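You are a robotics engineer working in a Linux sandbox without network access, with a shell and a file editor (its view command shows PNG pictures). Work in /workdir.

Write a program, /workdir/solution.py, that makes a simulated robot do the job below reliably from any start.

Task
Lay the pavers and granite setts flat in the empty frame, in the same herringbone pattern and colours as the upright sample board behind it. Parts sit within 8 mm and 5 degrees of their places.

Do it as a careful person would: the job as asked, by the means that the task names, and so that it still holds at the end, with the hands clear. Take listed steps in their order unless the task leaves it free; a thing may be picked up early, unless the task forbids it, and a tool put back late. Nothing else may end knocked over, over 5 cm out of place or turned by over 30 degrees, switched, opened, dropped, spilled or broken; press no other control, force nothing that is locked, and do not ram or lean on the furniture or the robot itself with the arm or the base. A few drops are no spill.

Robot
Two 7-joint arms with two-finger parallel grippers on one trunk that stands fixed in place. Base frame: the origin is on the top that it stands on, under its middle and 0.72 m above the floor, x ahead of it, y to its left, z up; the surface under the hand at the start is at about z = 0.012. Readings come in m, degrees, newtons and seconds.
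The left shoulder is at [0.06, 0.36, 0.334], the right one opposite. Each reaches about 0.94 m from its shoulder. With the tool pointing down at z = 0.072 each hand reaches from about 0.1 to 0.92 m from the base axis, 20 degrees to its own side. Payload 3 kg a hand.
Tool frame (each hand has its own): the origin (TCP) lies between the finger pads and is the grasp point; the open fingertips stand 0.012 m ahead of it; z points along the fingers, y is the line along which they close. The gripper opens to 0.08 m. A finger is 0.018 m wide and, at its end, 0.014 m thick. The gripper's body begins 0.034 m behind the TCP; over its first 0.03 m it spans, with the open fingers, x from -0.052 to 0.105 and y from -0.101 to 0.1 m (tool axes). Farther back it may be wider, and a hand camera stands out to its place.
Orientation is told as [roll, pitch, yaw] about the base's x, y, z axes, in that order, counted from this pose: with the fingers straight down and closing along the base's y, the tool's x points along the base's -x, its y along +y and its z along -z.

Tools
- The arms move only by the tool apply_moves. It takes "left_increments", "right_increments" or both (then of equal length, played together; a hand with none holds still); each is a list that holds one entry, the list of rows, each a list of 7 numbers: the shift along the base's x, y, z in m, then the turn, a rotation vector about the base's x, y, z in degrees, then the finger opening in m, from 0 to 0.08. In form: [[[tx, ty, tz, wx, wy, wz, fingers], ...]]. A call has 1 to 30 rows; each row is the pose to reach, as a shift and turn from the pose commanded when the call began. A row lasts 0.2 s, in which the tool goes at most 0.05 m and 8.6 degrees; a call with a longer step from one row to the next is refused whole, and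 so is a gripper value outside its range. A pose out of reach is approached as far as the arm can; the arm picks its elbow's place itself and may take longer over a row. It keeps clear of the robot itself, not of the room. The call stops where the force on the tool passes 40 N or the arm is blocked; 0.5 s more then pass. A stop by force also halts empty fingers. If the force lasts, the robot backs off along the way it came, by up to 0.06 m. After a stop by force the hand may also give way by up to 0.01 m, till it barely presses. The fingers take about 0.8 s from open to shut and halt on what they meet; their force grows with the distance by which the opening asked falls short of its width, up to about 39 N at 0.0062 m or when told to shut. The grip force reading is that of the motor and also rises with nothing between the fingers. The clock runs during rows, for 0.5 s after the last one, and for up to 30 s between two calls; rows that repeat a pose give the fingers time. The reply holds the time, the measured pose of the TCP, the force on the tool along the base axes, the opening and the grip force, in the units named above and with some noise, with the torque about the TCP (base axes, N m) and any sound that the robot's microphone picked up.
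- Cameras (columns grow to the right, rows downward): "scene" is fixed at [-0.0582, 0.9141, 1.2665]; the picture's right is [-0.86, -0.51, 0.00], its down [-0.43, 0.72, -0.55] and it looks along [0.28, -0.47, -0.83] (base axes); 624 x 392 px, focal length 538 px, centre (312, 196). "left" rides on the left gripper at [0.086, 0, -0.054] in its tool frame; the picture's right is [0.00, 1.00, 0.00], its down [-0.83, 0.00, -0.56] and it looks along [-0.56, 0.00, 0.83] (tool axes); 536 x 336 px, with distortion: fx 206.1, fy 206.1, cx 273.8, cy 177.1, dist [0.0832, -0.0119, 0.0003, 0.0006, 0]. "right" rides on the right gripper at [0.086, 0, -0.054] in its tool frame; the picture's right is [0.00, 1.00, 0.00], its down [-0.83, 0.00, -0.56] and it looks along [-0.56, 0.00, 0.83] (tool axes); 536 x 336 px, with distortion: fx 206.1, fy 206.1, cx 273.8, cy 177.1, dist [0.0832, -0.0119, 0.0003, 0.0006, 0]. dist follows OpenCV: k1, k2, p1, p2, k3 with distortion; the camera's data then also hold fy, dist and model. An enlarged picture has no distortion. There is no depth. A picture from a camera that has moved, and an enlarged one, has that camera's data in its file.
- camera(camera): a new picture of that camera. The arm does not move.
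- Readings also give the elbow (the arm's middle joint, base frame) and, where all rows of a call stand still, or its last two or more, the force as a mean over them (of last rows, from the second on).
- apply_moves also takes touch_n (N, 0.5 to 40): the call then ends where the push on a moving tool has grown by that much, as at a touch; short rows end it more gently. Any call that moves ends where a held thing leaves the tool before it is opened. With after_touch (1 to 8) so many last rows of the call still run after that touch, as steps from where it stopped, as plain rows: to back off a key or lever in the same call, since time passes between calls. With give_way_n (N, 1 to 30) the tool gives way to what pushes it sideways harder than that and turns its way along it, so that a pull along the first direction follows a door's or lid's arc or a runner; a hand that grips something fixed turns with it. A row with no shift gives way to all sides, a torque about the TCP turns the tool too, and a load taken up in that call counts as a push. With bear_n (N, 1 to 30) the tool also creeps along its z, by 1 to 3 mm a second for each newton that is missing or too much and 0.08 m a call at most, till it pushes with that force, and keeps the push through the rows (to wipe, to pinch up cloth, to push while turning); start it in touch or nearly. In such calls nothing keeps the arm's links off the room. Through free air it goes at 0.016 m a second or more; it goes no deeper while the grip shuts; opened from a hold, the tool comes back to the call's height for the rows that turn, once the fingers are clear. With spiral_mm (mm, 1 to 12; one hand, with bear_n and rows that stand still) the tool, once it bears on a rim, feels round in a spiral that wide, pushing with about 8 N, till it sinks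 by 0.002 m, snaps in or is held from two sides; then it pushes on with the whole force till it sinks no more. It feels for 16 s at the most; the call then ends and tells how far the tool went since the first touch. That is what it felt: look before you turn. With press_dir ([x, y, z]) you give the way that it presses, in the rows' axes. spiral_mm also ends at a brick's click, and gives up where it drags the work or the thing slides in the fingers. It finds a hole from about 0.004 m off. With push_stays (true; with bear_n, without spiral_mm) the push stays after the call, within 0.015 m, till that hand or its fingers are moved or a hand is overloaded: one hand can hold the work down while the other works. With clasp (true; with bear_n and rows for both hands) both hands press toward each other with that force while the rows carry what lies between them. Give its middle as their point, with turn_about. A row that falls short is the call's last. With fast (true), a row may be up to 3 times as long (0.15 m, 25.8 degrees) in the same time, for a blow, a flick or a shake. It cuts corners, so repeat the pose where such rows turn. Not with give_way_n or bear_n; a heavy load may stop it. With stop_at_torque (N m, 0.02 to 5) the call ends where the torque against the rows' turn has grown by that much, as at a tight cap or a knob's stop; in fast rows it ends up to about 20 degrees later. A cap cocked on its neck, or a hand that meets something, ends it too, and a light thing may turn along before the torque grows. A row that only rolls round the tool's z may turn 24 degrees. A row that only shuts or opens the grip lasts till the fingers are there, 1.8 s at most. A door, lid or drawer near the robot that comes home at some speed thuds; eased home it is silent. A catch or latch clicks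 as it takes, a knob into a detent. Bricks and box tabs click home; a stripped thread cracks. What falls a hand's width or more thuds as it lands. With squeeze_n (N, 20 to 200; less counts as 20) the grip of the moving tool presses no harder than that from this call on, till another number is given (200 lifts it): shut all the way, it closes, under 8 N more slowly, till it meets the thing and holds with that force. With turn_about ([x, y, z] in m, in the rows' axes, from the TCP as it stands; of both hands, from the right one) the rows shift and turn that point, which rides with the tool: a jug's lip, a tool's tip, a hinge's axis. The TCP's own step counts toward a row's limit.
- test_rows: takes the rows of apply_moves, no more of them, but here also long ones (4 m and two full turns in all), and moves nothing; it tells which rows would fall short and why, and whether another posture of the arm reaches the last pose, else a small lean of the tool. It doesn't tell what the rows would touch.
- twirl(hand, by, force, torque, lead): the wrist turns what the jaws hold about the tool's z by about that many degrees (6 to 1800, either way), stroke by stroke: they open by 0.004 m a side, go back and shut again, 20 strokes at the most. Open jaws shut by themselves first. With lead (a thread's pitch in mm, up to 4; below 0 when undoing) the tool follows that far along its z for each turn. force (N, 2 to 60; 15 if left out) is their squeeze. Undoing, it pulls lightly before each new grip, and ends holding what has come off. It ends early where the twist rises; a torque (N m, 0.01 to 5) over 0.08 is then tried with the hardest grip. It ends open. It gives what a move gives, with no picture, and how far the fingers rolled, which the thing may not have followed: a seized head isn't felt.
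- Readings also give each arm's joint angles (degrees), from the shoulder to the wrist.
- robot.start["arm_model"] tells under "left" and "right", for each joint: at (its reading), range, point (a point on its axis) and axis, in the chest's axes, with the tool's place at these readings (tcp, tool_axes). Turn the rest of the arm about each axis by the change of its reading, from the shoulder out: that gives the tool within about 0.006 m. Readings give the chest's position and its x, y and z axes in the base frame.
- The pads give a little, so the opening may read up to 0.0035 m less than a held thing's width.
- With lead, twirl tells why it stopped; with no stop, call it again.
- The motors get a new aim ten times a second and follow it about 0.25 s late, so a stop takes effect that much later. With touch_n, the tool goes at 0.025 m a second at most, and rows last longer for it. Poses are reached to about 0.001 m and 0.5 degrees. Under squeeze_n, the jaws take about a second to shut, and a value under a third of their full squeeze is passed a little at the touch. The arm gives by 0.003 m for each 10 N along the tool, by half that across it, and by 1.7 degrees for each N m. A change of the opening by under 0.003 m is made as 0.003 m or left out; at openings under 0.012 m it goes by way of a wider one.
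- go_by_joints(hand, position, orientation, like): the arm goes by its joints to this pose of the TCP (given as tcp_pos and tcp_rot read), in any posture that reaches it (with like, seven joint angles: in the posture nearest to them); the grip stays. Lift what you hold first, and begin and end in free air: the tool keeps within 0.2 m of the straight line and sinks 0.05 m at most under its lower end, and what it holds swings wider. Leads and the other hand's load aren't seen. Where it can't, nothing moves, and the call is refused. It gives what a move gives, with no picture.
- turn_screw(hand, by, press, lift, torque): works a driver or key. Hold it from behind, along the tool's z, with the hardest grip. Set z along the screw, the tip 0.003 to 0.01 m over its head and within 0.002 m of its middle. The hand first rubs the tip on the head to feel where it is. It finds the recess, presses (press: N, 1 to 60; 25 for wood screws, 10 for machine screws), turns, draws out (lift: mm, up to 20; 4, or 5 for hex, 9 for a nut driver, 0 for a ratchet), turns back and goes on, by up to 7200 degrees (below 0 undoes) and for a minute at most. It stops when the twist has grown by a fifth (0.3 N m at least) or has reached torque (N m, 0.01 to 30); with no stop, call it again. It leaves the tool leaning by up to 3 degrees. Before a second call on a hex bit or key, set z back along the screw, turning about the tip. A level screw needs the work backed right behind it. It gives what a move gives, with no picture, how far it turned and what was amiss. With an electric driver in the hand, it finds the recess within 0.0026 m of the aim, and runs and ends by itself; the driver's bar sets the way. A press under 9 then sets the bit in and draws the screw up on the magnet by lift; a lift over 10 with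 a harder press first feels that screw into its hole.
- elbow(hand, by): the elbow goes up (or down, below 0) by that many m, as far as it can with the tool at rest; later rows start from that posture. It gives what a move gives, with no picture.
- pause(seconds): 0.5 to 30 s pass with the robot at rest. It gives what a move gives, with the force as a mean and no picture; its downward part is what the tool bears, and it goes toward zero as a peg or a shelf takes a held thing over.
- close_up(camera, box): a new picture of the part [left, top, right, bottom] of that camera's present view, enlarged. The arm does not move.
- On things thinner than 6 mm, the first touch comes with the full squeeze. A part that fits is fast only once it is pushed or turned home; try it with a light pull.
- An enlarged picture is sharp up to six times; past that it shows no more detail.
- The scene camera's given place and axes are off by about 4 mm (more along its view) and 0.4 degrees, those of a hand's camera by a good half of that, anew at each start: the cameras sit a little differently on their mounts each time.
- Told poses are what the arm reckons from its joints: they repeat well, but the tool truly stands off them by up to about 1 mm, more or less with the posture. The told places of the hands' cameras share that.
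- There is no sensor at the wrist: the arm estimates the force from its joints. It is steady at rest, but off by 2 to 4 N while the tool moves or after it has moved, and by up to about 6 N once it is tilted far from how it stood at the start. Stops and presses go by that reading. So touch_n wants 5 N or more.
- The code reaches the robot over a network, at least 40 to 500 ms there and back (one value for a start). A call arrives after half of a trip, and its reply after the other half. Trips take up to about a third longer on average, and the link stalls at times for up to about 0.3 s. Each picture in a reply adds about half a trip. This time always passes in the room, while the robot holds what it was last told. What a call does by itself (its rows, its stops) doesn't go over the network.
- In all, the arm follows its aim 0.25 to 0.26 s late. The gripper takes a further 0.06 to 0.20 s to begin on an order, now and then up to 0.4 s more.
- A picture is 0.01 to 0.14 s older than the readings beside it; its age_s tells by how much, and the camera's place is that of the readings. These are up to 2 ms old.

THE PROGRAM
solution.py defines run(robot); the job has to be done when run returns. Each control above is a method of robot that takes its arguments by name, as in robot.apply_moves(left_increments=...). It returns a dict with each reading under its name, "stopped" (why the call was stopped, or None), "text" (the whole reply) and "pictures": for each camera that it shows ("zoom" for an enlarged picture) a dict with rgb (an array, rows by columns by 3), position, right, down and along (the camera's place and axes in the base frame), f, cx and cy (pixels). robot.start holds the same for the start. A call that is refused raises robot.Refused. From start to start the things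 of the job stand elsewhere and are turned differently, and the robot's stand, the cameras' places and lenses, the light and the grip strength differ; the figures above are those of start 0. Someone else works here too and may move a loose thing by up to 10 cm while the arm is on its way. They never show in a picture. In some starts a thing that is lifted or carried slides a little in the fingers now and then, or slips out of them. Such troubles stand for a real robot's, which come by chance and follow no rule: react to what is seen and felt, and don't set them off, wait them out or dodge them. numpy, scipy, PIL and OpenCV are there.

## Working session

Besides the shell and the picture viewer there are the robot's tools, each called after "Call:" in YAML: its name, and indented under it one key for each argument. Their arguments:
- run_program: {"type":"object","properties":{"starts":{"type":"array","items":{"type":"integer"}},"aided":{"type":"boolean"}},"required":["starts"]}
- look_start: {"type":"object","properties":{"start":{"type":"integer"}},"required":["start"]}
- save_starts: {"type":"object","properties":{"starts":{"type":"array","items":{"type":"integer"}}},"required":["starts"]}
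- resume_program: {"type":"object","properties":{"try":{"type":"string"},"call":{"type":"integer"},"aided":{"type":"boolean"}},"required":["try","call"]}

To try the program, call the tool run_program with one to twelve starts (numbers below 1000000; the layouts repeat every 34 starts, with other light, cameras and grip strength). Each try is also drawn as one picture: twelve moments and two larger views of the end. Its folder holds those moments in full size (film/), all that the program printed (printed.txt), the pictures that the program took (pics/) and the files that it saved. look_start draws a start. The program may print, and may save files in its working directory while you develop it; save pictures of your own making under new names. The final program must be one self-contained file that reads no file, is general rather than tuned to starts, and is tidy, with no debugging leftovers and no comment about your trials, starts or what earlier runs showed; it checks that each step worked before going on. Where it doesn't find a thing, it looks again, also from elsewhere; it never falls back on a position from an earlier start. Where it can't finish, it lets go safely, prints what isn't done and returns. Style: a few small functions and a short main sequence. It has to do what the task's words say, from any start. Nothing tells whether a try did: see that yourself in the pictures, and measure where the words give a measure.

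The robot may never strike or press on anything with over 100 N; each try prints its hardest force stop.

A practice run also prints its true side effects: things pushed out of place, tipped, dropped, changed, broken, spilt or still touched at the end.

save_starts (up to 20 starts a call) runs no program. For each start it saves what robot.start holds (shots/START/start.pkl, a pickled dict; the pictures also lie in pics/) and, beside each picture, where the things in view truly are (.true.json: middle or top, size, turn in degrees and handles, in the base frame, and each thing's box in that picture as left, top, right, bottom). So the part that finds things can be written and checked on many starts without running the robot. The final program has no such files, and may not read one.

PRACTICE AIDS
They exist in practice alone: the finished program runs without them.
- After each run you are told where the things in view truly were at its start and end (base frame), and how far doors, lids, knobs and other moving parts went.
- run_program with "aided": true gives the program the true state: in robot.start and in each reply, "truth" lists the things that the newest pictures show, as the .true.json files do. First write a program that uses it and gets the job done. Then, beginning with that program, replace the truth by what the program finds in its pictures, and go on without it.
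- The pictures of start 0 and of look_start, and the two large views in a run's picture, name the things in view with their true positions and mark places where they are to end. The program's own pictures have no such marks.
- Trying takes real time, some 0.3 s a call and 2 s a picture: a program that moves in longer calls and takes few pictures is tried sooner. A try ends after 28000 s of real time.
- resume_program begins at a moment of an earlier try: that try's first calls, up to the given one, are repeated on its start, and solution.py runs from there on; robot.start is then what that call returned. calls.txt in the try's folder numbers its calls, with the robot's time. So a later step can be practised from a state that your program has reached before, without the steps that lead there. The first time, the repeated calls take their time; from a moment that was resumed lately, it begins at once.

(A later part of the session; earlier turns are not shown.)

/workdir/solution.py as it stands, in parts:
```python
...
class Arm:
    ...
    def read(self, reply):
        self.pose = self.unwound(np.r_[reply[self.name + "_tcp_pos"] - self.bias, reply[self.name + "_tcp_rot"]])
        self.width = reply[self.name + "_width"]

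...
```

```bash
cd /workdir && sed -n 1,400p solution.py
```

```text
"""Lays pavers and setts in the frame, in the pattern of the sample board.

A pose is [x, y, z, roll, pitch, yaw] in metres and degrees. In a hand's own axes,
x points away from its camera, y along the line of the jaws and z up the fingers.
"""
import itertools
from collections import Counter, namedtuple

import cv2
import numpy as np
from scipy.ndimage import gaussian_filter1d
from scipy.optimize import least_squares, linear_sum_assignment, minimize
from scipy.spatial.transform import Rotation

LONG, WIDE, THICK = 0.102, 0.05, 0.03
SIZES = {"red": (LONG, WIDE, THICK), "beige": (LONG, WIDE, THICK), "grey": (WIDE, WIDE, THICK)}
GRID, CELL = (4, 7), 0.052
OPENING = np.multiply(GRID, CELL)
RIM, RIM_TOP, BED = 0.014, 0.026, 0.012
BOARD = np.array([0.256, 0, 0.137, 0, -55, 0])  # about where the sample's face stands, seen from the frame
SNUG, SNUG_SHIFT, RIM_GAP = (0.9846, 0.9885), (0.0008, 0.0005), 0.0024  # how closely the parts are set
TIP, DEPTH = 0.0125, 0.017  # how far the fingertips reach past the TCP, and down a gripped part's sides
FLAT = np.array([0.004, 0.004, 0, 0, 0, 4])  # how widely the pose of a lying part is sought
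ANYHOW = np.array([0.03, 0.03, 0.012, 15, 15, 60])  # and that of one which has fallen
UP, SIDES = np.array([0, 0, 1.0]), np.array([[1, 0, 0], [0, 1, 0], [-1, 0, 0], [0, -1, 0]])


# ---------------------------------------------------------------- geometry

def turn(pose):
    return Rotation.from_euler("xyz", pose[3:], degrees=True)


def at(x=0.0, y=0.0, z=0.0, roll=0.0, pitch=0.0, yaw=0.0):
    return np.array([x, y, z, roll, pitch, yaw], float)


def placed(pose, points):
    return pose[:3] + points @ turn(pose).as_matrix().T


def local(pose, points):
    return (points - pose[:3]) @ turn(pose).as_matrix()


def compose(base, pose):
    return np.r_[placed(base, pose[:3]), (turn(base) * turn(pose)).as_euler("xyz", degrees=True)]


def relative(base, pose):
    return np.r_[local(base, pose[:3]), (turn(base).inv() * turn(pose)).as_euler("xyz", degrees=True)]


def lattice(*ticks):
    return np.array(list(itertools.product(*ticks)), float)


class Box:
    def __init__(self, kind, size, pose):
        self.kind, self.size, self.pose = kind, np.array(size, float), np.array(pose, float)
        self.tried = []

    def points(self, count=(5, 3, 2), share=1.0):
        return placed(self.pose, lattice(*(np.linspace(-0.5, 0.5, n) for n in count)) * self.size * share)

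    def moved(self, pose):
        return Box(self.kind, self.size, pose)

    def flat(self):
        return not self.pose[3:5].any()

    def on_edge(self):
        return self.size[2] > THICK

    def twins(self):
        """The yaws by which the box can be turned without looking different."""
        return range(0, 360, 90 if self.size[0] == self.size[1] else 180)

    def distance(self, points):
        out = abs(local(self.pose, points)) - self.size / 2
        return np.linalg.norm(np.maximum(out, 0), axis=-1) + np.minimum(out.max(-1), 0)

    def hides(self, eye, points):
        eye, half = local(self.pose, eye), self.size / 2 - 0.001
        cuts = np.sort(np.array([-half - eye, half - eye])[:, None] / (local(self.pose, points) - eye + 1e-12), 0)
        enter, leave = cuts[0].max(-1), cuts[1].min(-1)
        return (enter < leave) & (enter < 1) & (leave > 0)


class Frame:
    """The frame, with its pose on the table under the middle of the bed."""

    def __init__(self, pose):
        self.pose = pose

    def rims(self):
        x, y = (OPENING + RIM) / 2
        return [Box("rim", size, compose(self.pose, at(side * dx, side * dy, RIM_TOP / 2))) for side in (-1, 1)
                for dx, dy, size in ((x, 0, (RIM, 2 * y + RIM, RIM_TOP)), (0, y, (2 * x + RIM, RIM, RIM_TOP)))]

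    def edges(self, only_bed):
        """The edges of the rim's walls in short pieces: rows of start, end and the wall's normal."""
        rows = []
        for out in SIDES:
            for grown, height, normal, side in ((0, BED + 0.0015, -out, -UP), (0, RIM_TOP, -out, UP),
                                                (2 * RIM, RIM_TOP, out, UP)):
                size = np.r_[OPENING + grown, 0]
                along = np.cross(normal, side) * size
                ticks = np.linspace(-0.48, 0.48, round(abs(along).max() / 0.025))
                ends = out * size / 2 + UP * height + np.outer(ticks, along)
                rows += [[*a, *b, *normal] for a, b in zip(ends, ends[1:])]
        return np.array([row for row in rows if row[2] < RIM_TOP or not only_bed])


def fingers(hand, width, margin=0.0):
    """The boxes of the two finger ends and of the wider parts above them."""
    return [Box("finger", np.add(size, 2 * margin), compose(hand, at(0, side * (width / 2 + out), z)))
            for side in (-1, 1) for size, out, z in (((0.018, 0.014, 0.02), 0.007, -0.002),
                                                     ((0.022, 0.03, 0.04), 0.019, 0.028))]


# ---------------------------------------------------------------- seeing

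class View:
    """A hand camera's picture as lightness, warmth and greenness relative to the wooden table."""

    def __init__(self, picture, mount, bias, own):
        self.mount, self.own = mount, own
        self.axes = np.array([picture[k] for k in ("right", "down", "along")], float)
        self.place = picture["position"] - bias
        f, cx, cy = (picture[k] for k in ("f", "cx", "cy"))
        self.lens = np.array([[f, 0, cx - 0.5], [0, f, cy - 0.5], [0, 0, 1]])
        r, g, b = np.log(picture["rgb"].astype(np.float32) + 8).transpose(2, 0, 1)
        image = np.dstack([(r + g + b) / 3, r - b, 2 * g - r - b])
        wood = (image[..., 1] > 0.2) & (image[..., 1] < 0.7) & (abs(image[..., 2]) < 0.2)
        self.image = image - np.median(image[wood], axis=0)

    def eye(self):
        return self.place + self.mount[:3] @ self.axes

    def matrix(self):
        fix = Rotation.from_rotvec(self.mount[3:]).as_matrix()
        return self.lens @ fix @ np.c_[self.axes, -self.axes @ self.eye()]

    def project(self, points):
        matrix = self.matrix()
        rays = points @ matrix[:, :3].T + matrix[:, 3]
        return rays[..., :2] / np.maximum(rays[..., 2:], 1e-3)

    def sample(self, pixels):
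        table = pixels.reshape(-1, pixels.shape[-2], 2).astype(np.float32)
        colours = cv2.remap(self.image, table, None, cv2.INTER_LINEAR, borderMode=cv2.BORDER_REPLICATE)
        return colours.reshape(*pixels.shape[:-1], 3)

    def sees(self, points, blockers):
        pixels = self.project(points)
        clear = ((pixels > 4) & (pixels < np.subtract(self.image.shape[1::-1], 5))).all(-1)
        for box in [*self.own, *blockers]:
            clear &= ~box.hides(self.eye(), points)
        return clear


def looks_like(kind, colours):
    light, warm, green = np.moveaxis(colours, -1, 0)
    if kind == "red":
        return (green < -0.3) & (warm > 0.15)
    if kind == "grey":
        return (warm < -0.25) & (green < -0.04) & (abs(light + 0.2) < 0.58)
    if kind == "beige":
        return (light > -0.2) & (abs(warm + 0.1) < 0.2) & (abs(green - 0.04) < 0.12)
    return abs(warm) < 0.3


def rectangles(view, centre, reach, sizes, step=0.002):
    """Level rectangles of the given colours and sizes at the height of centre: (score, kind, pose), best first."""
    n, rim = int(reach / step) + 30, 30
    mean, slope = np.full(11, 1 / 11, np.float32), np.float32([-0.5, -0.5, 0, 0.5, 0.5])
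    found = []
    for yaw in range(-45, 45, 5):
        axes = turn(at(yaw=yaw)).as_matrix()
        grid = np.c_[axes[:, :2] * step, centre - axes @ [n * step, n * step, 0]]
        plan = cv2.warpPerspective(view.image, view.matrix() @ np.r_[grid, [[0, 0, 1]]], (2 * n + 1,) * 2,
                                   flags=cv2.WARP_INVERSE_MAP | cv2.INTER_LINEAR, borderMode=cv2.BORDER_REPLICATE)
        steps = [np.sqrt(cv2.sepFilter2D(plan, -1, *kernels) ** 2 @ np.float32([1, 1, 2]))
                 for kernels in ((slope, mean), (mean, slope))]
        edges = [np.log((s + 0.005) / (s + 0.15)) for s in steps]
        for kind, size in sizes.items():
            tint = looks_like(kind, cv2.blur(plan, (3, 3))).astype(np.float32)
            for a, b in {(size[0], size[1]), (size[1], size[0])}:
                outline = [np.roll(edges[axis], (-round(side * across / step), -round(t * along / step)),
                                   (1 - axis, axis))
                           for axis, (across, along) in enumerate(((a, b), (b, a))) for side in (-0.5, 0.5)
                           for t in (np.arange(round(along / 0.025)) + 0.5) / round(along / 0.025) - 0.5]
                cover = cv2.blur(tint, (int(a / step - 3) | 1, int(b / step - 3) | 1))
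                score = np.exp(np.mean(outline, 0)) * cover ** 2
                peaks = (score == cv2.dilate(score, np.ones((9, 9)))) & (score > 0.35)
                found += [(score[row, col], kind, at(*grid @ [col, row, 1], yaw=yaw + 90 * (a != size[0])))
                          for row, col in np.argwhere(peaks[rim:-rim, rim:-rim]) + rim]
    best = []
    for candidate in sorted(found, key=lambda f: -f[0]):
        if all(np.linalg.norm((candidate[2] - other[2])[:3]) > 0.03 for other in best):
            best.append(candidate)
    return best


def trace(view, frame, edges, reach):
    """Seeks the frame's visible edges in the picture. Gives their middles, normals and lines (nan if not found)."""
    a, b = placed(frame.pose, edges[:, :3]), placed(frame.pose, edges[:, 3:6])
    span = np.linalg.norm(view.eye() - a, axis=1)
    facing = (turn(frame.pose).apply(edges[:, 6:9]) * (view.eye() - a)).sum(1) / span
    keep = (facing > 0.25) & view.sees(a, frame.rims()) & view.sees(b, frame.rims())
    if not keep.any():
        return np.zeros((0, 3)), np.zeros((0, 2)), np.zeros(0)
    edges, a, b = edges[keep], view.project(a[keep]), view.project(b[keep])
    normal = (b - a) @ [[0, -1], [1, 0]] / np.linalg.norm(b - a, axis=1, keepdims=True)
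    radius = np.clip(reach * view.lens[0, 0] / span[keep, None], 1.5, 12)
    offsets = np.arange(-16, 16.1, 0.5)
    strip = np.linspace(a, b, 16, axis=1)[:, :, None] + normal[:, None, None] * offsets[:, None]
    slope = gaussian_filter1d(view.sample(strip).mean(1), 1.6, axis=1, order=1)
    darkening = np.where(slope[..., 0] > 0, 0, np.sqrt(slope ** 2 @ [4, 4, 8]))
    low, mid, high = darkening[:, :-2], darkening[:, 1:-1], darkening[:, 2:]
    shift = offsets[1:-1] + 0.25 * (high - low) / (2 * mid - high - low + 1e-9)
    rank = np.where((mid > low) & (mid >= high) & (abs(shift) < 1.5 * radius), mid * np.exp(-(shift / radius) ** 2), 0)
    shift = np.where(rank.max(1) > 0.015, shift[np.arange(len(rank)), rank.argmax(1)], np.nan)
    middles = (edges[:, :3] + edges[:, 3:6]) / 2
    return middles, normal, (view.project(placed(frame.pose, middles)) * normal).sum(1) + shift


def fit(frame, views, spread, reaches, only_bed, mount_spread=(0,) * 6):
    """Fits the frame's pose, and the camera's mount if asked, to the pictures. Gives the share of edges that agree."""
    spread, edges = np.r_[spread, mount_spread], frame.edges(only_bed)
    start, mount, free = frame.pose, views[0].mount.copy(), spread > 0

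    def misses(change):
        full = np.zeros(12)
        full[free] = change * spread[free]
        frame.pose = compose(start, full[:6])
        views[0].mount[:] = mount + full[6:]
        return np.concatenate([(view.project(placed(frame.pose, middles)) * normal).sum(1) - line
                               for view, (middles, normal, line) in zip(views, traces)])

    change = np.zeros(free.sum())
    for reach in reaches:
        traces = [trace(view, frame, edges, reach) for view in views]
        soft = 200 * reach
        change = least_squares(lambda c: np.r_[np.arcsinh(np.nan_to_num(misses(c)) / soft) * soft / 0.4, c],
                               change, loss="soft_l1", xtol=1e-3, ftol=1e-3).x
        agree = abs(misses(change)) < 1
    return agree.sum() / max(len(agree), 6)


def border(size, offsets):
    """Points by the outline of a box's top, by half side, place along it and offset outward."""
    along = np.linspace(-0.44, 0.44, 10).reshape(2, 5, 1, 1)
    return np.concatenate([(out + UP) * size / 2 + along * np.cross(out, UP) * size + np.outer(offsets, out)
                           for out in SIDES])


def likeness(view, part, poses, blur, weights):
    """How well the picture shows the outline and the colour of the part's top at each pose, as a logarithm."""
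    points = border(part.size, [-0.009, -0.0015 - blur, 0.0005 + blur])
    turns = Rotation.from_euler("xyz", poses[:, 3:], degrees=True).as_matrix()
    colours = view.sample(view.project(points.reshape(-1, 3) @ turns.transpose(0, 2, 1) + poses[:, None, :3]))
    core, inside, outside = np.moveaxis(colours.reshape(len(poses), *points.shape).mean(2), 2, 0)
    step = np.sqrt((outside - inside) ** 2 @ [1, 1, 2])
    return np.log((step + 0.005) / (step + 0.15) * (0.15 + 0.85 * looks_like(part.kind, core))) @ weights


def seek(part, views, spread, blockers=(), count=500):
    """Moves the part to where it best matches the pictures, by ever finer trials. Gives that match, 0 to 1."""
    middles = placed(part.pose, border(part.size, [0])[:, 2, 0])
    weights = np.array([view.sees(middles, blockers) for view in views]) + 0.02
    poses, rng = part.pose[None], np.random.default_rng(0)
    for scale in np.geomspace(1, 0.0003 / spread[0], 8):
        poses = np.r_[poses, rng.choice(poses, count) + rng.normal(size=(count, 6)) * spread * scale]
        blur = min(0.3 * spread[0] * scale, 0.004)
        scores = sum(likeness(view, part, poses, blur, w) for view, w in zip(views, weights / weights.sum()))
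        scores -= sum(200 * np.maximum(0.012 - box.distance(poses[:, :3]), 0) for box in blockers)
        poses = poses[np.argsort(-scores)[:count // 25]]
    part.pose = np.median(poses[:5], 0)
    return np.exp(scores.max())


def grain(view, size, pose):
    """The fine mottling that the picture shows on the top of a part at this pose."""
    x, y = np.meshgrid(*[np.arange(0.004, side - 0.004, 0.001) - side / 2 for side in size[:2]])
    light = view.sample(view.project(placed(pose, np.dstack([x, y, 0 * x + size[2] / 2]))))[..., 0]
    fine = cv2.GaussianBlur(light, (0, 0), 0.8) - cv2.GaussianBlur(light, (0, 0), 3)
    fine = np.tanh(fine / (2 * np.median(abs(fine)) + 1e-6))
    return fine / (np.linalg.norm(fine) + 1e-6)


def follow(view, size, pose, known_grain):
    """Finds where a part with this grain has slid to between the jaws. Gives its pose."""
    def slid(step):
        return compose(pose, at(step[0] / 1000, 0, step[1] / 1000, pitch=step[2]))

    def mismatch(step):
        return -(grain(view, size, slid(step)) * known_grain).sum() + 0.004 * np.linalg.norm(step)

    rough = min(lattice(np.arange(-7.5, 8, 1.5), np.arange(-15, 2, 1.5), np.arange(-20, 21, 2.5)), key=mismatch)
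    best = minimize(mismatch, rough, method="Nelder-Mead",
                    options={"initial_simplex": rough + np.eye(4, 3), "xatol": 0.05, "fatol": 0.001})
    return slid(best.x)


# ---------------------------------------------------------------- moving

class Arm:
    def __init__(self, robot, name):
        self.robot, self.name, self.side = robot, name, 1 if name == "left" else -1
        self.mount, self.bias = np.zeros(6), np.zeros(3)
        self.home = at(0.36, 0.6 * self.side, 0.35)
        self.read(robot.start)
        self.aim, self.opening = self.pose, 0.08

    def unwound(self, pose):
        """The pose with its yaw in the range that this wrist can turn through."""
        middle = -60 * self.side
        return np.r_[pose[:5], (pose[5] - middle + 180) % 360 - 180 + middle]

    def strain(self, pose):
        """How awkward the pose is for this arm: twisted, folded or stretched."""
        span = np.linalg.norm(compose(pose, at(z=0.21))[:2] - (0.06, 0.36 * self.side))
        twist = (self.unwound(pose)[5] + 60 * self.side) / 120
        return twist ** 2 + 4 * abs(span - 0.5) + 100 * max(0.31 - span, 0) + 400 * max(span - 0.8, 0)

    def read(self, reply):
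        self.pose = self.unwound(np.r_[reply[self.name + "_tcp_pos"] - self.bias, reply[self.name + "_tcp_rot"]])
        self.width = reply[self.name + "_width"]

    def path(self, poses, stride, swing):
        poses, path = [self.aim, *map(self.unwound, poses)], []
        for a, b in zip(poses, poses[1:]):
            count = max(np.linalg.norm((b - a)[:3]) / stride, np.linalg.norm((b - a)[3:]) / swing)
            path += list(np.linspace(a, b, int(count) + 2)[1:])
        return path

    def rows(self, path):
        rows = [np.r_[(pose - self.aim)[:3], (turn(pose) * turn(self.aim).inv()).as_rotvec(degrees=True), self.opening]
                for pose in path]
        return {self.name + "_increments": [np.array(rows).tolist()]}

    def reaches(self, *poses):
        return "fall short" not in self.robot.test_rows(**self.rows(self.path(poses, 2, 80)))["text"]

    def move(self, *poses, opening=None, stride=0.04, **options):
        """Goes through the poses and tells whether the hand arrived."""
        self.opening = self.opening if opening is None else min(opening, 0.08)
        path = self.path(poses, stride, 7.5)
        for first in range(0, len(path), 22):
            leg = path[first:first + 22]
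            reply = self.robot.apply_moves(**self.rows(leg + leg[-1:]), **options)
            self.read(reply)
            miss = (abs(self.pose - leg[-1]) / (0.0015, 0.0015, 0.0015, 1, 1, 1)).max()
            self.aim = self.pose if reply["stopped"] or miss > 1 else 0.8 * leg[-1] + 0.2 * self.pose
            if reply["stopped"] or miss > 7:
                return False
        return miss < 2

    def lift(self, height=0.13):
        """Raises the hand straight up or, where the arm is too folded for that, along the fingers."""
        if not self.move(np.r_[self.aim[:2], max(self.aim[2], height), self.aim[3:]]):
            self.move(compose(self.aim, at(z=0.06)))

    def rest(self):
        """Takes up the home pose with the elbow in its usual place."""
        try:
            self.read(self.robot.go_by_joints(hand=self.name, position=self.home[:3].tolist(), orientation=[0, 0, 0],
                                              like=[-35, -35, 0, 145, 0, 70, 0]))
            self.aim = self.pose
        except self.robot.Refused:
            self.move(self.home)

    def release(self):
        """Opens the jaws a little; if something stops them, slightly higher up."""
        opening = self.width + 0.008
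        return any(self.move(self.aim + at(z=rise), opening=opening) for rise in (0, 0.002, 0.002))

    def set_down(self):
        """Lowers what the hand may still hold till it touches, and lets go."""
        self.read(self.robot.pause(seconds=1))
        if self.opening == 0 and self.width > 0.025:
            self.move(np.r_[self.aim[:2], 0.02, self.aim[3:]], stride=0.002, touch_n=8)
            self.release()

    def holds(self, part):
        return self.opening == 0 and abs(self.width - part.size[1]) < 0.004

    def look(self):
        reply = self.robot.close_up(camera=self.name, box=[0, 0, 536, 336])
        return View(reply["pictures"]["zoom"], self.mount, self.bias, fingers(self.pose, self.width, 0.004))


# ---------------------------------------------------------------- what is known of the table

def read_board(view, frame):
    """Finds the sample behind the frame. Gives its pose and the places in the frame, or None."""
    cells = lattice(np.arange(GRID[0]) - (GRID[0] - 1) / 2, np.arange(GRID[1]) - (GRID[1] - 1) / 2, [0]) * CELL
    patch = lattice(*[np.linspace(-0.0235, 0.0235, 7)] * 2, [0])
```

```bash
cd /workdir && sed -n 400,960p solution.py
```

```text
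    patch = lattice(*[np.linspace(-0.0235, 0.0235, 7)] * 2, [0])

    def shares(pose):
        colours = view.sample(view.project(placed(pose, cells[:, None] + patch)))
        return np.array([looks_like(kind, colours).mean(1) for kind in SIZES])

    def joint(a, b):
        """How dark a line runs between two cells."""
        across = (b - a) / CELL
        ticks = lattice(np.linspace(-0.01, 0.01, 21), np.linspace(-0.015, 0.015, 9))
        strip = (a + b) / 2 + ticks @ [across, across[[1, 0, 2]]]
        light = view.sample(view.project(placed(board, strip)))[:, 0].reshape(21, 9).mean(1)
        return np.median(light) - light.min()

    near = np.arange(-0.04, 0.041, 0.004)
    board = max((compose(frame.pose, BOARD + at(*shift)) for shift in lattice(near, 2 * near)),
                key=lambda pose: shares(pose).max(0).sum())
    if shares(board).max(0).min() < 0.4:
        return None
    kinds = np.array(list(SIZES))[shares(board).argmax(0)]
    places = [Box("grey", SIZES["grey"], at(*cell[:2], BED + THICK / 2)) for cell in cells[kinds == "grey"]]
    for kind in ("red", "beige"):
        odd = np.round((cells - cells[0]).sum(1) / CELL) % 2 == 1
        first, second = cells[(kinds == kind) & odd], cells[(kinds == kind) & ~odd]
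        cost = np.array([[joint(a, b) if np.linalg.norm(a - b) < 1.1 * CELL else 100 for b in second] for a in first])
        if len(first) != len(second) or cost[linear_sum_assignment(cost)].sum() >= 100:
            return None
        for a, b in zip(first, second[linear_sum_assignment(cost)[1]]):
            pose = at(*(a + b)[:2] / 2, BED + THICK / 2, yaw=90 * np.isclose(a[0], b[0]))
            places.append(Box(kind, SIZES[kind], pose))
    return board, places


def offset(part, pose):
    """The part's pose in the axes of another pose, with its yaw taken the nearest way round."""
    off, period = relative(pose, part.pose), part.twins()[1]
    off[5] = (off[5] + period / 2) % period - period / 2
    return off


def clearance(points, boxes):
    return min([box.distance(points).min() for box in boxes], default=1.0)


def apart(boxes, part):
    """The boxes that don't take up the same spot as the part."""
    return [box for box in boxes if box.distance(part.pose[:3]) > -0.005]


class Site:
    def __init__(self, frame, board, places):
        self.frame, self.places, self.parts = frame, places, []
        ledge = at(*relative(frame.pose, board)[:2] + [0.025, 0], 0.025)
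        self.board = [Box("board", (0.29, 0.396, 0.05), compose(board, at(0.037, 0, -0.025))),
                      Box("board", (0.2, 0.4, 0.05), compose(frame.pose, ledge))]
        self.lugs = [Box("lug", (0.026, 0.024, 0.014), compose(frame.pose, at(y=side * (OPENING[1] / 2 + RIM + 0.01))))
                     for side in (-1, 1)]

    def obstacles(self, without=None):
        return self.board + self.lugs + self.frame.rims() + [part for part in self.parts if part is not without]

    def near(self, part):
        """What a hand at this part could run into."""
        table = Box("table", (3, 3, 0.1), at(z=-0.05))
        return [table] + [box for box in self.obstacles(part) if box.distance(part.pose[:3]) < 0.16]

    def goal(self, place):
        """Where a part is put: a little toward the far left corner, to leave room for the last ones."""
        limit = (OPENING - np.ptp(place.points(), axis=0)[:2]) / 2 - RIM_GAP
        snug = np.clip(place.pose[:2] * SNUG + SNUG_SHIFT, -limit, limit)
        return compose(self.frame.pose, np.r_[snug, place.pose[2:]])

    def filler(self, place):
        """The part that sits in this place, if any."""
        pose = compose(self.frame.pose, place.pose)
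        for part in self.parts:
            off = offset(part, pose)
            if part.kind == place.kind and np.linalg.norm(off[:3]) < 0.006 and abs(off[3:]).max() < 3.5:
                return part
        return None

    def empty(self):
        return [place for place in self.places if not self.filler(place)]

    def loose(self):
        laid = [self.filler(place) for place in self.places]
        return [part for part in self.parts if part not in laid]

    def missing(self):
        """The kind of each part that the pattern needs and that hasn't been found."""
        needed, found = (Counter(box.kind for box in boxes) for boxes in (self.places, self.parts))
        return list((needed - found).elements())

    def due(self):
        """The empty places that have no other empty one on their far or left side."""
        def follows(place, other):
            touching = np.ptp(place.points(), axis=0)[:2] / 2 + np.ptp(other.points(), axis=0)[:2] / 2
            return (abs((other.pose - place.pose)[:2] - 0.006 * np.eye(2)) < touching).all(1).any()

        empty = self.empty()
        return [place for place in empty if not any(follows(place, other) for other in empty if other is not place)]

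    def framed(self, point):
        return (abs(local(self.frame.pose, point)[:2]) < OPENING / 2).all()

    def observe(self, views, centre, reach):
        """Checks the known parts around centre against the pictures and adds those that are new in the last one."""
        def in_sight(part):
            seen = views[-1].sees(part.points()[1::2], apart(self.obstacles(), part)).mean() > 0.75
            return seen and abs(part.pose[:2] - centre[:2]).max() < reach

        known = [part for part in self.parts if in_sight(part)]
        fresh = [Box(kind, SIZES[kind], pose - at(z=THICK / 2)) for level in (0, BED)
                 for _, kind, pose in rectangles(views[-1], np.r_[centre[:2], level + THICK], reach, SIZES)
                 if self.framed(pose[:3]) == (level == BED)]
        self.parts = [part for part in self.parts if part not in known]
        tall = [part for part in known if not part.flat()]
        scores = {part: seek(part, views, FLAT, self.obstacles() + apart(tall, part)) + 0.1 * (part in known)
                  for part in known + list(filter(in_sight, fresh))}
        for part in sorted(scores, key=scores.get, reverse=True):
            doubtful = self.framed(part.pose[:3]) and part.kind not in self.missing()  # bare bed can look like a paver
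            if scores[part] > (0.66 if doubtful else 0.52) and clearance(part.points(share=0.7), self.obstacles()) > 0:
                self.parts.append(part)

    def search(self, views, centre):
        """Looks around centre for missing parts that lean on something, lie on top of it or stand on edge."""
        for kind in set(self.missing()):
            guesses = [Box(kind, np.take(SIZES[kind], axes), at(*centre[:2], 0.04)) for axes in ([0, 1, 2], [0, 2, 1])]
            scores = [seek(part, views, ANYHOW, self.near(part), 10000) for part in guesses]
            if max(scores) > 0.52:
                self.parts.append(guesses[np.argmax(scores)])


# ---------------------------------------------------------------- planning

Grip = namedtuple("Grip", "action cost hand opening part_in_hand")


def tip_points(hand, opening):
    return np.concatenate([tip.points((7, 7, 2)) for tip in fingers(hand, opening)[::2]])


def body_points(hand):
    bar = Box("body", (0.066, 0.204, 0.03), compose(hand, at(z=0.049)))
    camera = Box("body", (0.157, 0.05, 0.03), compose(hand, at(-0.0265, 0, 0.049)))
    wrist = Box("body", (0.1, 0.1, 0.16), compose(hand, at(z=0.165))).points((4, 4, 9))
    return np.concatenate([wrist, *(box.points((9, 11, 2)) for box in [bar, camera, *fingers(hand, 0.06)[1::2]])])


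def finger_gaps(hand, half_width, obstacles):
    """How far from the part each finger should come down, to stay between it and its neighbours."""
    steps, gaps = np.arange(0.0005, 0.0285, 0.0005), []
    for side in (1, -1):
        sweep = lattice(side * (half_width + steps), np.linspace(-0.011, 0.011, 9), [-TIP, 0])
        points = placed(hand, sweep[:, [1, 0, 2]])
        blocked = np.any([box.distance(points).reshape(len(steps), -1).min(1) < 0.0005 for box in obstacles], 0)
        gaps.append(((steps[blocked].min() if blocked.any() else steps[-1]) - 0.014) / 2)
    return np.array(gaps)


def hand_poses(site, part, yaws, depths):
    """Poses of the hand over the part that keep its body clear: (cost, pose, the part's pose in the hand)."""
    obstacles = site.near(part)
    for yaw, shift, depth, tilt in lattice(yaws, (0, -0.12, 0.12, -0.24, 0.24), depths, (0, -15, 15, -27, 30, 38)):
        on_part = at(shift * part.size[1 if yaw % 180 else 0], 0, part.size[2] / 2 + TIP - depth, pitch=tilt)
        hand = compose(compose(part.pose, at(yaw=yaw)), on_part)
        room = clearance(body_points(hand), obstacles + [part])
        if room > 0.003:
            cost = (shift / 0.25) ** 2 + (depths[0] - depth) / 0.002 + abs(hand[3:5]).sum() / 10 + (room < 0.008)
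            yield cost, hand, relative(compose(at(yaw=yaw), on_part), at())


def grips(site, part, goal):
    """The ways to take a part between the fingers."""
    obstacles, found = site.near(part), []
    for cost, hand, part_in_hand in hand_poses(site, part, part.twins(), (DEPTH, 0.012)):
        gaps = finger_gaps(hand, part.size[1] / 2, obstacles)
        if gaps.min() >= 0.0015:
            cost += (max(0.005 - gaps.min(), 0) / 0.002) ** 2
            centred = compose(hand, at(y=(gaps[0] - gaps[1]) / 2))
            found.append(Grip(carry, cost, centred, part.size[1] + gaps.sum(), part_in_hand))
    return found


def presses(site, part):
    """The ways to set the fingertips on top of a part, to drag it. Tilted ones tend to skid."""
    return [Grip(drag, cost + abs(part_in_hand[3:5]).sum() / 3, hand, 0.014, part_in_hand)
            for cost, hand, part_in_hand in hand_poses(site, part, range(0, 360, 45), [0])]


def pushes(site, part, goal):
    """The ways to ease a part home: from a free side where it sticks out of its place, or else from on top."""
    found = presses(site, part)
    for yaw, side in itertools.product(range(0, 360, 90), (-1, 1)):
        across, along = np.roll(part.size[:2], yaw // 90)
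        beside = compose(at(yaw=yaw), at(side * (across / 2 + 0.009), 0, THICK / 2 + TIP - 0.01))
        hand, opening = compose(compose(part.pose, beside), at(side * 0.004)), along - 0.036
        tips = tip_points(hand, opening)
        sticks_out = (side * local(compose(goal, beside), tips)[:, 0]).max() - 0.013
        if sticks_out > 0.002 and clearance(np.r_[tips, body_points(hand)], site.near(part)) > 0.0015:
            found.append(Grip(shove, -4 - 500 * sticks_out, hand, opening, relative(beside, at())))
    return found


def rakes(site, part, goal):
    """The ways to move a part aside: from on top, or with the back of a finger behind it."""
    found = presses(site, part)
    for cost, hand, part_in_hand in hand_poses(site, part, range(0, 360, 90), [0.012]):
        ahead = local(hand, goal[:3])[1]
        behind = at(y=np.sign(ahead) * (local(hand, part.points())[:, 1].max() + 0.025))
        hand = compose(hand, -behind)
        if abs(ahead) > 0.015 and clearance(np.r_[tip_points(hand, 0.014), body_points(hand)], site.near(part)) > 0.003:
            found.append(Grip(rake, cost + 1.5, hand, 0.014, part_in_hand + behind))
    return found


def alike(grip, other):
    return grip.action is other.action and abs(relative(grip.part_in_hand, other.part_in_hand)[3:]).max() < 1


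def holding_pose(part_pose, part_in_hand):
    return compose(part_pose, relative(part_in_hand, at()))


def backed(hand, distance=0.09):
    return compose(hand, at(z=distance))


def route(site, start, goal):
    """Waypoints to the goal along the lane between the robot and the board."""
    lane = site.frame.pose[0] + np.array([-0.05, 0.05])
    return [np.r_[np.clip(pose[0], *lane), pose[1:]] for pose in (start, goal)] + [goal]


def over(site, hand, part, part_in_hand):
    """The hand's pose raised so that the held part clears all that lies about."""
    top = max([BED + THICK] + [other.points()[:, 2].max() for other in site.parts])
    return hand + at(z=top + 0.024 + part.size[2] / 2 - compose(hand, part_in_hand)[2])


def headroom(site, part, hand):
    """How far above this pose the hand has to stay, so as not to touch the part's new neighbours."""
    points = np.r_[tip_points(hand, part.size[1]), tip_points(hand, part.size[1] + 0.01), body_points(hand)]
    near = [box for box in site.obstacles(part) if box.distance(points).min() < 0.03]
    return next((z for z in np.arange(0.001, 0.03, 0.0005) if clearance(points + [0, 0, z], near) > 0.0025), 0.03)


def layings(site):
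    """The moves (part, goal) that fill a place which is due and clear."""
    loose, goals = site.loose(), [place.moved(site.goal(place)) for place in site.due()]
    return [(part, goal.pose) for goal in goals for part in loose if part.kind == goal.kind and part.flat()
            and clearance(goal.points((9, 5, 3)), [other for other in loose if other is not part]) > 0.003]


def nudges(site):
    """The moves of parts that lie on the bed nearly in their place."""
    offsets = [(part, goal, offset(part, goal)) for part, goal in layings(site)]
    return [(part, np.r_[goal[:5], part.pose[5] - off[5]]) for part, goal, off in offsets
            if site.framed(part.pose[:3]) and np.linalg.norm(off[:2]) < 0.025 and abs(off[5]) < 25]


def clearings(site):
    """The moves that take a part which is askew or in the way to a free spot on the table."""
    def room(part, spot):
        needed = Box(part.kind, (part.size[0], 0.14 if part.on_edge() else WIDE, part.size[2]), spot)
        free = clearance(needed.points((9, 9, 2)), site.obstacles(part))
        return min(free, 0.03) - 0.02 * np.linalg.norm((spot - part.pose)[:2])

    wanted = [part for part in site.loose() if part.kind in [place.kind for place in site.due()]]
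    grid, moves = lattice(np.arange(-0.15, 0.1, 0.04), np.arange(-0.44, 0.45, 0.04), (0, 90)), []
    for part in site.loose():
        others = [other for other in wanted if other is not part]
        if not part.flat() or site.framed(part.pose[:3]) or clearance(part.points(), others) < 0.022:
            spots = [compose(site.frame.pose, at(x, y, part.size[2] / 2, yaw=yaw)) for x, y, yaw in grid]
            spots = sorted((spot for spot in spots if not site.framed(spot[:3])), key=lambda spot: -room(part, spot))
            moves += [(part, spot) for spot in spots[:4] if room(part, spot) > 0]
    return moves


def shifts(site):
    """The moves that slide a part which can't be gripped to where the hand has more room."""
    bases = [Box("base", (0.4, 0.4, 1), at(0.06, y)) for y in (-0.36, 0.36)]
    back = Box("back", (0.2, 3, 1), compose(site.frame.pose, at(BOARD[0] + 0.1)))

    def room(part, step):
        points, near = part.points((15, 8, 3)), site.near(part)[1:]
        way = [clearance(points + step[:3] * t, near) for t in np.linspace(0, 1, 9)]
        far = clearance((part.pose + step)[None, :3], [*bases, back, *site.board]) - 0.08
        if min(way) < min(way[0] - 0.0005, 0.003):
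            return -1
        return min(way[-1], 0.03) + min(far, 0) - 0.05 * np.linalg.norm(step)

    steps = [at(*step) for step in lattice(*[np.arange(-0.06, 0.061, 0.02)] * 2)]
    kinds = [place.kind for place in site.due()]
    best = [(part, max(steps, key=lambda step: room(part, step))) for part in site.loose()
            if part.kind in kinds or site.framed(part.pose[:3]) or not part.flat()]
    return [(part, part.pose + step) for part, step in best if np.linalg.norm(step) > 0.01]


def choose(site, arms, moves, ways):
    """The easiest of the moves that a hand can make in one of these ways: (arm, part, grip, goal), or None."""
    options, found = [], {part: ways(site, part, goal) for part, goal in dict(moves).items()}
    for (part, goal), arm in itertools.product(moves, arms):
        for grip in found[part]:
            repeats = sum(other_arm is arm and alike(other, grip) for other_arm, other in part.tried)
            cost = grip.cost + arm.strain(grip.hand) + 3 * repeats - 3 * site.framed(part.pose[:3])
            options.append((cost, arm, part, grip, goal))
    for cost, arm, part, grip, goal in sorted(options, key=lambda option: option[0]):
        if cost > 40:
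            break
        park(site, [other for other in arms if other is not arm])
        there = [*route(site, arm.aim, backed(grip.hand)), grip.hand]
        if not arm.reaches(*there):
            continue
        carried = grip.action is carry
        ends = [compose(goal, at(yaw=yaw)) for yaw in (part.twins() if carried else [0])]
        for end in sorted(ends, key=lambda end: abs(holding_pose(end, grip.part_in_hand)[5] + 30 * arm.side)):
            hand = holding_pose(end, grip.part_in_hand)
            onward = [there[-2], *route(site, there[-2], backed(hand))] if carried else []
            room = 0.027 - headroom(site, part, hand) if carried else clearance(body_points(hand), site.obstacles(part))
            if room > 0.003 and arm.reaches(*there, *onward, hand):
                return arm, part, grip, end
    return None


# ---------------------------------------------------------------- steps

def park(site, arms):
    for arm in arms:
        if np.linalg.norm((arm.aim - arm.home)[:3]) > 0.01:
            arm.move(*route(site, arm.aim, arm.home), opening=0.08)
            arm.rest()


def approach(site, arm, part, grip, goal, ways):
    """Goes over the part and looks at it again. Gives the grip as it fits now, or None."""
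    part.tried.append((arm, grip))
    arrived = arm.move(*route(site, arm.aim, backed(grip.hand)), opening=0.07)
    site.observe([arm.look()], part.pose[:3], 0.11)
    same = [other for other in (ways(site, part, goal) if arrived and part in site.parts else []) if alike(other, grip)]
    return min(same, key=lambda other: other.cost + 50 * np.linalg.norm((other.hand - grip.hand)[:3]), default=None)


def take(site, arm, part, grip):
    """Grips the part and lifts it. Gives its pose in the hand and its grain, or None."""
    above = backed(grip.hand, DEPTH + 0.009)
    if arm.move(above, opening=grip.opening) and arm.move(grip.hand, stride=0.003, touch_n=8):
        arm.move(grip.hand, opening=0)
        view, part.pose = arm.look(), compose(arm.pose, grip.part_in_hand)
        if arm.holds(part):
            site.parts.remove(part)
            arm.move(backed(grip.hand, 0.03), over(site, backed(grip.hand, 0.05), part, grip.part_in_hand))
            return grip.part_in_hand, grain(view, part.size, part.pose)
        arm.move(arm.aim, opening=grip.opening)
    return None


def roomiest(box, obstacles, limit=0.008):
    """The small level shift that takes the box well clear of its neighbours."""
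    points = box.points((15, 8, 2))
    near = [other for other in obstacles if other.distance(points).min() < 2 * limit]
    steps = lattice(*[np.linspace(-limit, limit, 17)] * 2, [0])
    return at(*min(steps, key=lambda s: s @ s * 200 + sum(np.exp(-o.distance(points + s).min() / 0.001) for o in near)))


def lower(site, arm, part, part_in_hand, goal):
    """Lowers the part beside its neighbours, pushes them home and goes as deep as the fingers allow."""
    hand = holding_pose(goal, part_in_hand)
    aside, rise = roomiest(part.moved(goal), site.parts), headroom(site, part, hand)
    level = hand + at(z=max(RIM_TOP + 0.003 - BED, rise))
    if arm.move(over(site, hand, part, part_in_hand) + aside, hand + aside + at(z=THICK + 0.008), touch_n=12):
        arm.move(level + aside, level - np.clip(aside, -0.001, 0.001), stride=0.0035, touch_n=12)
    if arm.holds(part) and arm.pose[2] < level[2] + 0.002:
        arm.move(level, hand + at(z=rise), stride=0.0035, touch_n=12)
    return np.linalg.norm((arm.pose - hand)[:2]) < 0.003 and (arm.pose - hand)[2] < max(rise + 0.002, 0.008)


def put(site, arm, part, load, goal):
    """Carries the held part to the goal, allowing for a slide in the fingers. Tells whether it got there."""
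    part_in_hand, known_grain = load
    start, end = (over(site, hand, part, part_in_hand) for hand in (arm.aim, holding_pose(goal, part_in_hand)))
    if not (arm.holds(part) and arm.move(start, *(route(site, start, end) if abs(start - end)[1] > 0.03 else [end]))):
        return False
    pose = follow(arm.look(), part.size, compose(arm.pose, part_in_hand), known_grain)
    return lower(site, arm, part, relative(arm.pose, pose), goal)


def topple(arm):
    """Tips the part that stands between the open fingers over onto its face."""
    arm.move(arm.aim + at(z=0.002), opening=0.08)
    arc = [compose(arm.aim, at(0, y, z)) for y, z in ((0.024, 0), (0.04, 0.012), (0.056, 0.017))]
    arm.move(*arc, stride=0.003, touch_n=15)


def carry(site, arm, part, grip, goal):
    """Takes the part to the goal, or back to where it was if it won't go down there."""
    origin, load = part.pose, take(site, arm, part, grip)
    for pose in (goal, goal, origin) if load else ():
        if put(site, arm, part, load, pose) and arm.holds(part) and arm.release():
            part.pose = pose
            site.parts.append(part)
            if part.on_edge() and pose is goal:
                topple(arm)
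            return
    arm.set_down()


def drag(site, arm, part, grip, goal):
    """Sets the fingertips on the part, presses lightly and slides it to the goal."""
    step = (arm.unwound(holding_pose(goal, grip.part_in_hand)) - arm.unwound(grip.hand)) * (1, 1, 0, 0, 0, 1)
    step[5] = (step[5] + 180) % 360 - 180
    if arm.move(backed(grip.hand, 0.008), opening=grip.opening):
        if not arm.move(backed(grip.hand, -0.006), stride=0.001, touch_n=6):
            top, press, stride = arm.aim, at(z=-0.002), max(np.linalg.norm(step[:2]) / 15, 0.001)
            arm.move(top + press, top + press + step, top + step, stride=stride, touch_n=20)
            part.pose = part.pose + (arm.pose - top) * (1, 1, 0, 0, 0, 1)


def shove(site, arm, part, grip, goal):
    """Comes down beside the part and pushes it square to the goal."""
    if arm.move(backed(grip.hand, 0.016), opening=grip.opening) and arm.move(grip.hand, stride=0.002, touch_n=8):
        if arm.move(holding_pose(goal, grip.part_in_hand), stride=0.001, touch_n=12):
            part.pose = goal
        arm.move(grip.hand)


def rake(site, arm, part, grip, goal):
    """Pushes the part toward the goal, as far as that lies straight ahead of the finger."""
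    line = turn(grip.hand).apply([0, 1, 0])
    shove(site, arm, part, grip, part.pose + at(*line * (line @ (goal - part.pose)[:3])))


def check(site, arm, centre, expected):
    """Lifts the hand and looks at centre; if an expected part is gone, from other sides too."""
    arm.lift()
    views = []
    for dx, yaw in ((0, None), (0.03, 0), (0, -90), (-0.02, 45)):
        pose = np.r_[centre[:2] + (dx, 0), arm.aim[2:] if yaw is None else (0.16, 0, 0, yaw * arm.side)]
        way = route(site, arm.aim, pose) if np.linalg.norm(pose - arm.aim) > 0.02 else [pose]
        if clearance(body_points(pose), site.board) > 0.01 and arm.reaches(*way):
            arm.move(*way, opening=0.08)
            views.append(arm.look())
            site.observe(views, centre, 0.13)
            if expected <= set(site.parts):
                return
    if views:
        site.search(views, centre)


def survey(site, arms, lean):
    """Looks into the frame and, unless that is full, over the table around it."""
    x, y = site.frame.pose[:2]
    for arm in arms:
        park(site, [other for other in arms if other is not arm])
        for dx, dy, pitch in ((0.03, 0, 10), (-0.02, 0.08, 35), (-0.02, 0.36, 25), (0.1, 0.36, 10)):
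            pose = at(x + dx, y + dy * arm.side, 0.27, pitch=pitch, yaw=-lean * arm.side)
            arm.move(*route(site, arm.aim, pose), opening=0.08)
            view = arm.look()
            site.observe([view], view.eye() - view.axes[2] * view.eye()[2] / view.axes[2, 2], 0.24)
            if not site.empty():
                return


def find_frame(arm):
    for y, yaw in ((0, 0), (0.15, 0), (-0.15, 0), (0, 45)):
        arm.move(at(0.42, y, 0.33, pitch=15, yaw=-yaw * arm.side))
        view = arm.look()
        for _, _, pose in rectangles(view, np.array([0.42, y, BED]), 0.25, {"bed": OPENING})[:3]:
            frame = Frame(at(*pose[:2], yaw=(pose[5] + 90) % 180 - 90))
            agree = fit(frame, [view], (0.01, 0.01, 0.01, 0, 0, 5), (0.012, 0.006, 0.003), True)
            if agree > 0.6:
                return Frame(frame.pose * (1, 1, 0, 0, 0, 1))
    return None


def calibrate(arm, frame):
    """Finds how the camera sits on this hand, from views of the empty frame."""
    views = []
    for x, y, z, yaw in ((-0.04, 0, 0.2, 0), (-0.02, -0.14, 0.11, 0), (-0.02, 0.14, 0.11, 0),
                         (0, 0.06, 0.13, -90), (0, -0.07, 0.18, 45)):
        arm.move(at(*frame.pose[:2] + (x, y * arm.side), z, yaw=yaw * arm.side))
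        views.append(arm.look())
    start, spread, fits = frame.pose, np.array([0.001, 0.001, 0.0025, 0.002, 0.002, 0.002]), []
    for guess in np.random.normal(size=(6, 6)) * spread:
        frame.pose, arm.mount[:] = start, guess
        fit(frame, views, 2 * FLAT, (0.012, 0.006, 0.003) * 3, True, spread)
        fits.append((fit(frame, views, 2 * FLAT, (0.003, 0.002), False, spread), frame.pose, arm.mount.copy()))
    agree, frame.pose, arm.mount[:] = max(fits, key=lambda found: found[0])
    return agree > 0.85


def set_up(arms):
    """Finds the frame, calibrates both cameras and reads the sample. Gives the site, or None."""
    for arm in arms:
        arm.move(np.r_[arm.aim[0] - 0.03, arm.aim[1], 0.37, 0, 0, 0])
    for arm in arms:
        arm.rest()
    frame, sample = find_frame(arms[0]), None
    for arm in arms if frame else []:
        seen = frame if arm is arms[0] else Frame(frame.pose)
        if not any(calibrate(arm, seen) for _ in range(3)):
            return None
        arm.bias = (seen.pose - frame.pose)[:3]
        arm.aim = arm.aim - at(*arm.bias)
        for y in (0, 0.08, -0.08):
            if not sample:
                arm.move(at(*frame.pose[:2] + (0.05, y), 0.32, pitch=-32))
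                sample = read_board(arm.look(), frame)
        arm.move(np.r_[arm.aim[:2], arm.home[2:]], arm.home)
        arm.rest()
    return Site(frame, *sample) if sample else None


def work(site, arms):
    """Makes the most useful move that is possible now. Tells whether there was one."""
    for moves, ways in ((nudges, pushes), (layings, grips), (clearings, grips), (shifts, rakes)):
        choice = choose(site, arms, moves(site), ways)
        if choice:
            arm, part, grip, goal = choice
            expected, origin = set(site.parts), part.pose
            grip = approach(site, arm, part, grip, goal, ways)
            if grip:
                grip.action(site, arm, part, grip, goal)
            check(site, arm, arm.aim, expected)
            for spot in (origin, goal) if grip else ():
                if site.framed(spot[:3]) and np.linalg.norm((spot - arm.aim)[:2]) > 0.1:
                    check(site, arm, spot, set(site.parts))
            return True
    return False


def pave(site, arms):
    """Works and inspects in turn till every place is filled, or nothing helps any more."""
    survey(site, arms, 0)
    for lean in (0, 30, -20, 60):
        left = [len(site.empty())]
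        while left[-1] and len(left) - np.argmin(left) < 10 and work(site, arms):
            left.append(len(site.empty()))
        survey(site, arms, lean)
        if not site.empty():
            return


def run(robot):
    arms = [Arm(robot, "right"), Arm(robot, "left")]
    site = set_up(arms)
    if not site:
        print("Nothing is laid: the frame or the sample board could not be made out.")
        return
    try:
        pave(site, arms)
    except robot.Refused as reason:
        print("Stopped:", reason)
        for arm in arms:
            arm.set_down()
            arm.lift()
    park(site, arms)
    empty = [place.kind for place in site.empty()]
    print("Not laid: " + ", ".join(empty) if empty else "All parts are laid.")
```

```bash
cd /workdir && python3 - <<'E'
import ast,collections
src=open('solution.py').read(); t=ast.parse(src)
loads=collections.Counter(n.id for n in ast.walk(t) if isinstance(n,ast.Name) and isinstance(n.ctx,ast.Load))
attrs=collections.Counter(n.attr for n in ast.walk(t) if isinstance(n,ast.Attribute))
for n in ast.walk(t):
    if isinstance(n,(ast.FunctionDef,ast.ClassDef)) and not loads[n.name] and not attrs[n.name] and not n.name.startswith('__'): print('unused def',n.name)
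    if isinstance(n,(ast.Import,ast.ImportFrom)):
        for a in n.names:
            if not loads[a.asname or a.name]: print('unused import',a.name)
    if isinstance(n,ast.FunctionDef):
        st={m.id for m in ast.walk(n) if isinstance(m,ast.Name) and isinstance(m.ctx,ast.Store)}|{a.arg for a in n.args.args}
        ld={m.id for m in ast.walk(n) if isinstance(m,ast.Name) and isinstance(m.ctx,ast.Load)}
        if st-ld-{'_','self'}: print(n.name, st-ld-{'_','self'})
for n in t.body:
    if isinstance(n,ast.Assign):
        for m in ast.walk(n.targets[0]):
            if isinstance(m,ast.Name) and not loads[m.id]: print('unused const',m.id)
E
grep -n "open(\|truth\|#D\|pickle\|imwrite" solution.py; cp solution.py tmp/final_b.py
```

```text
grips {'goal'}
drag {'site'}
shove {'site'}
unused def run
```

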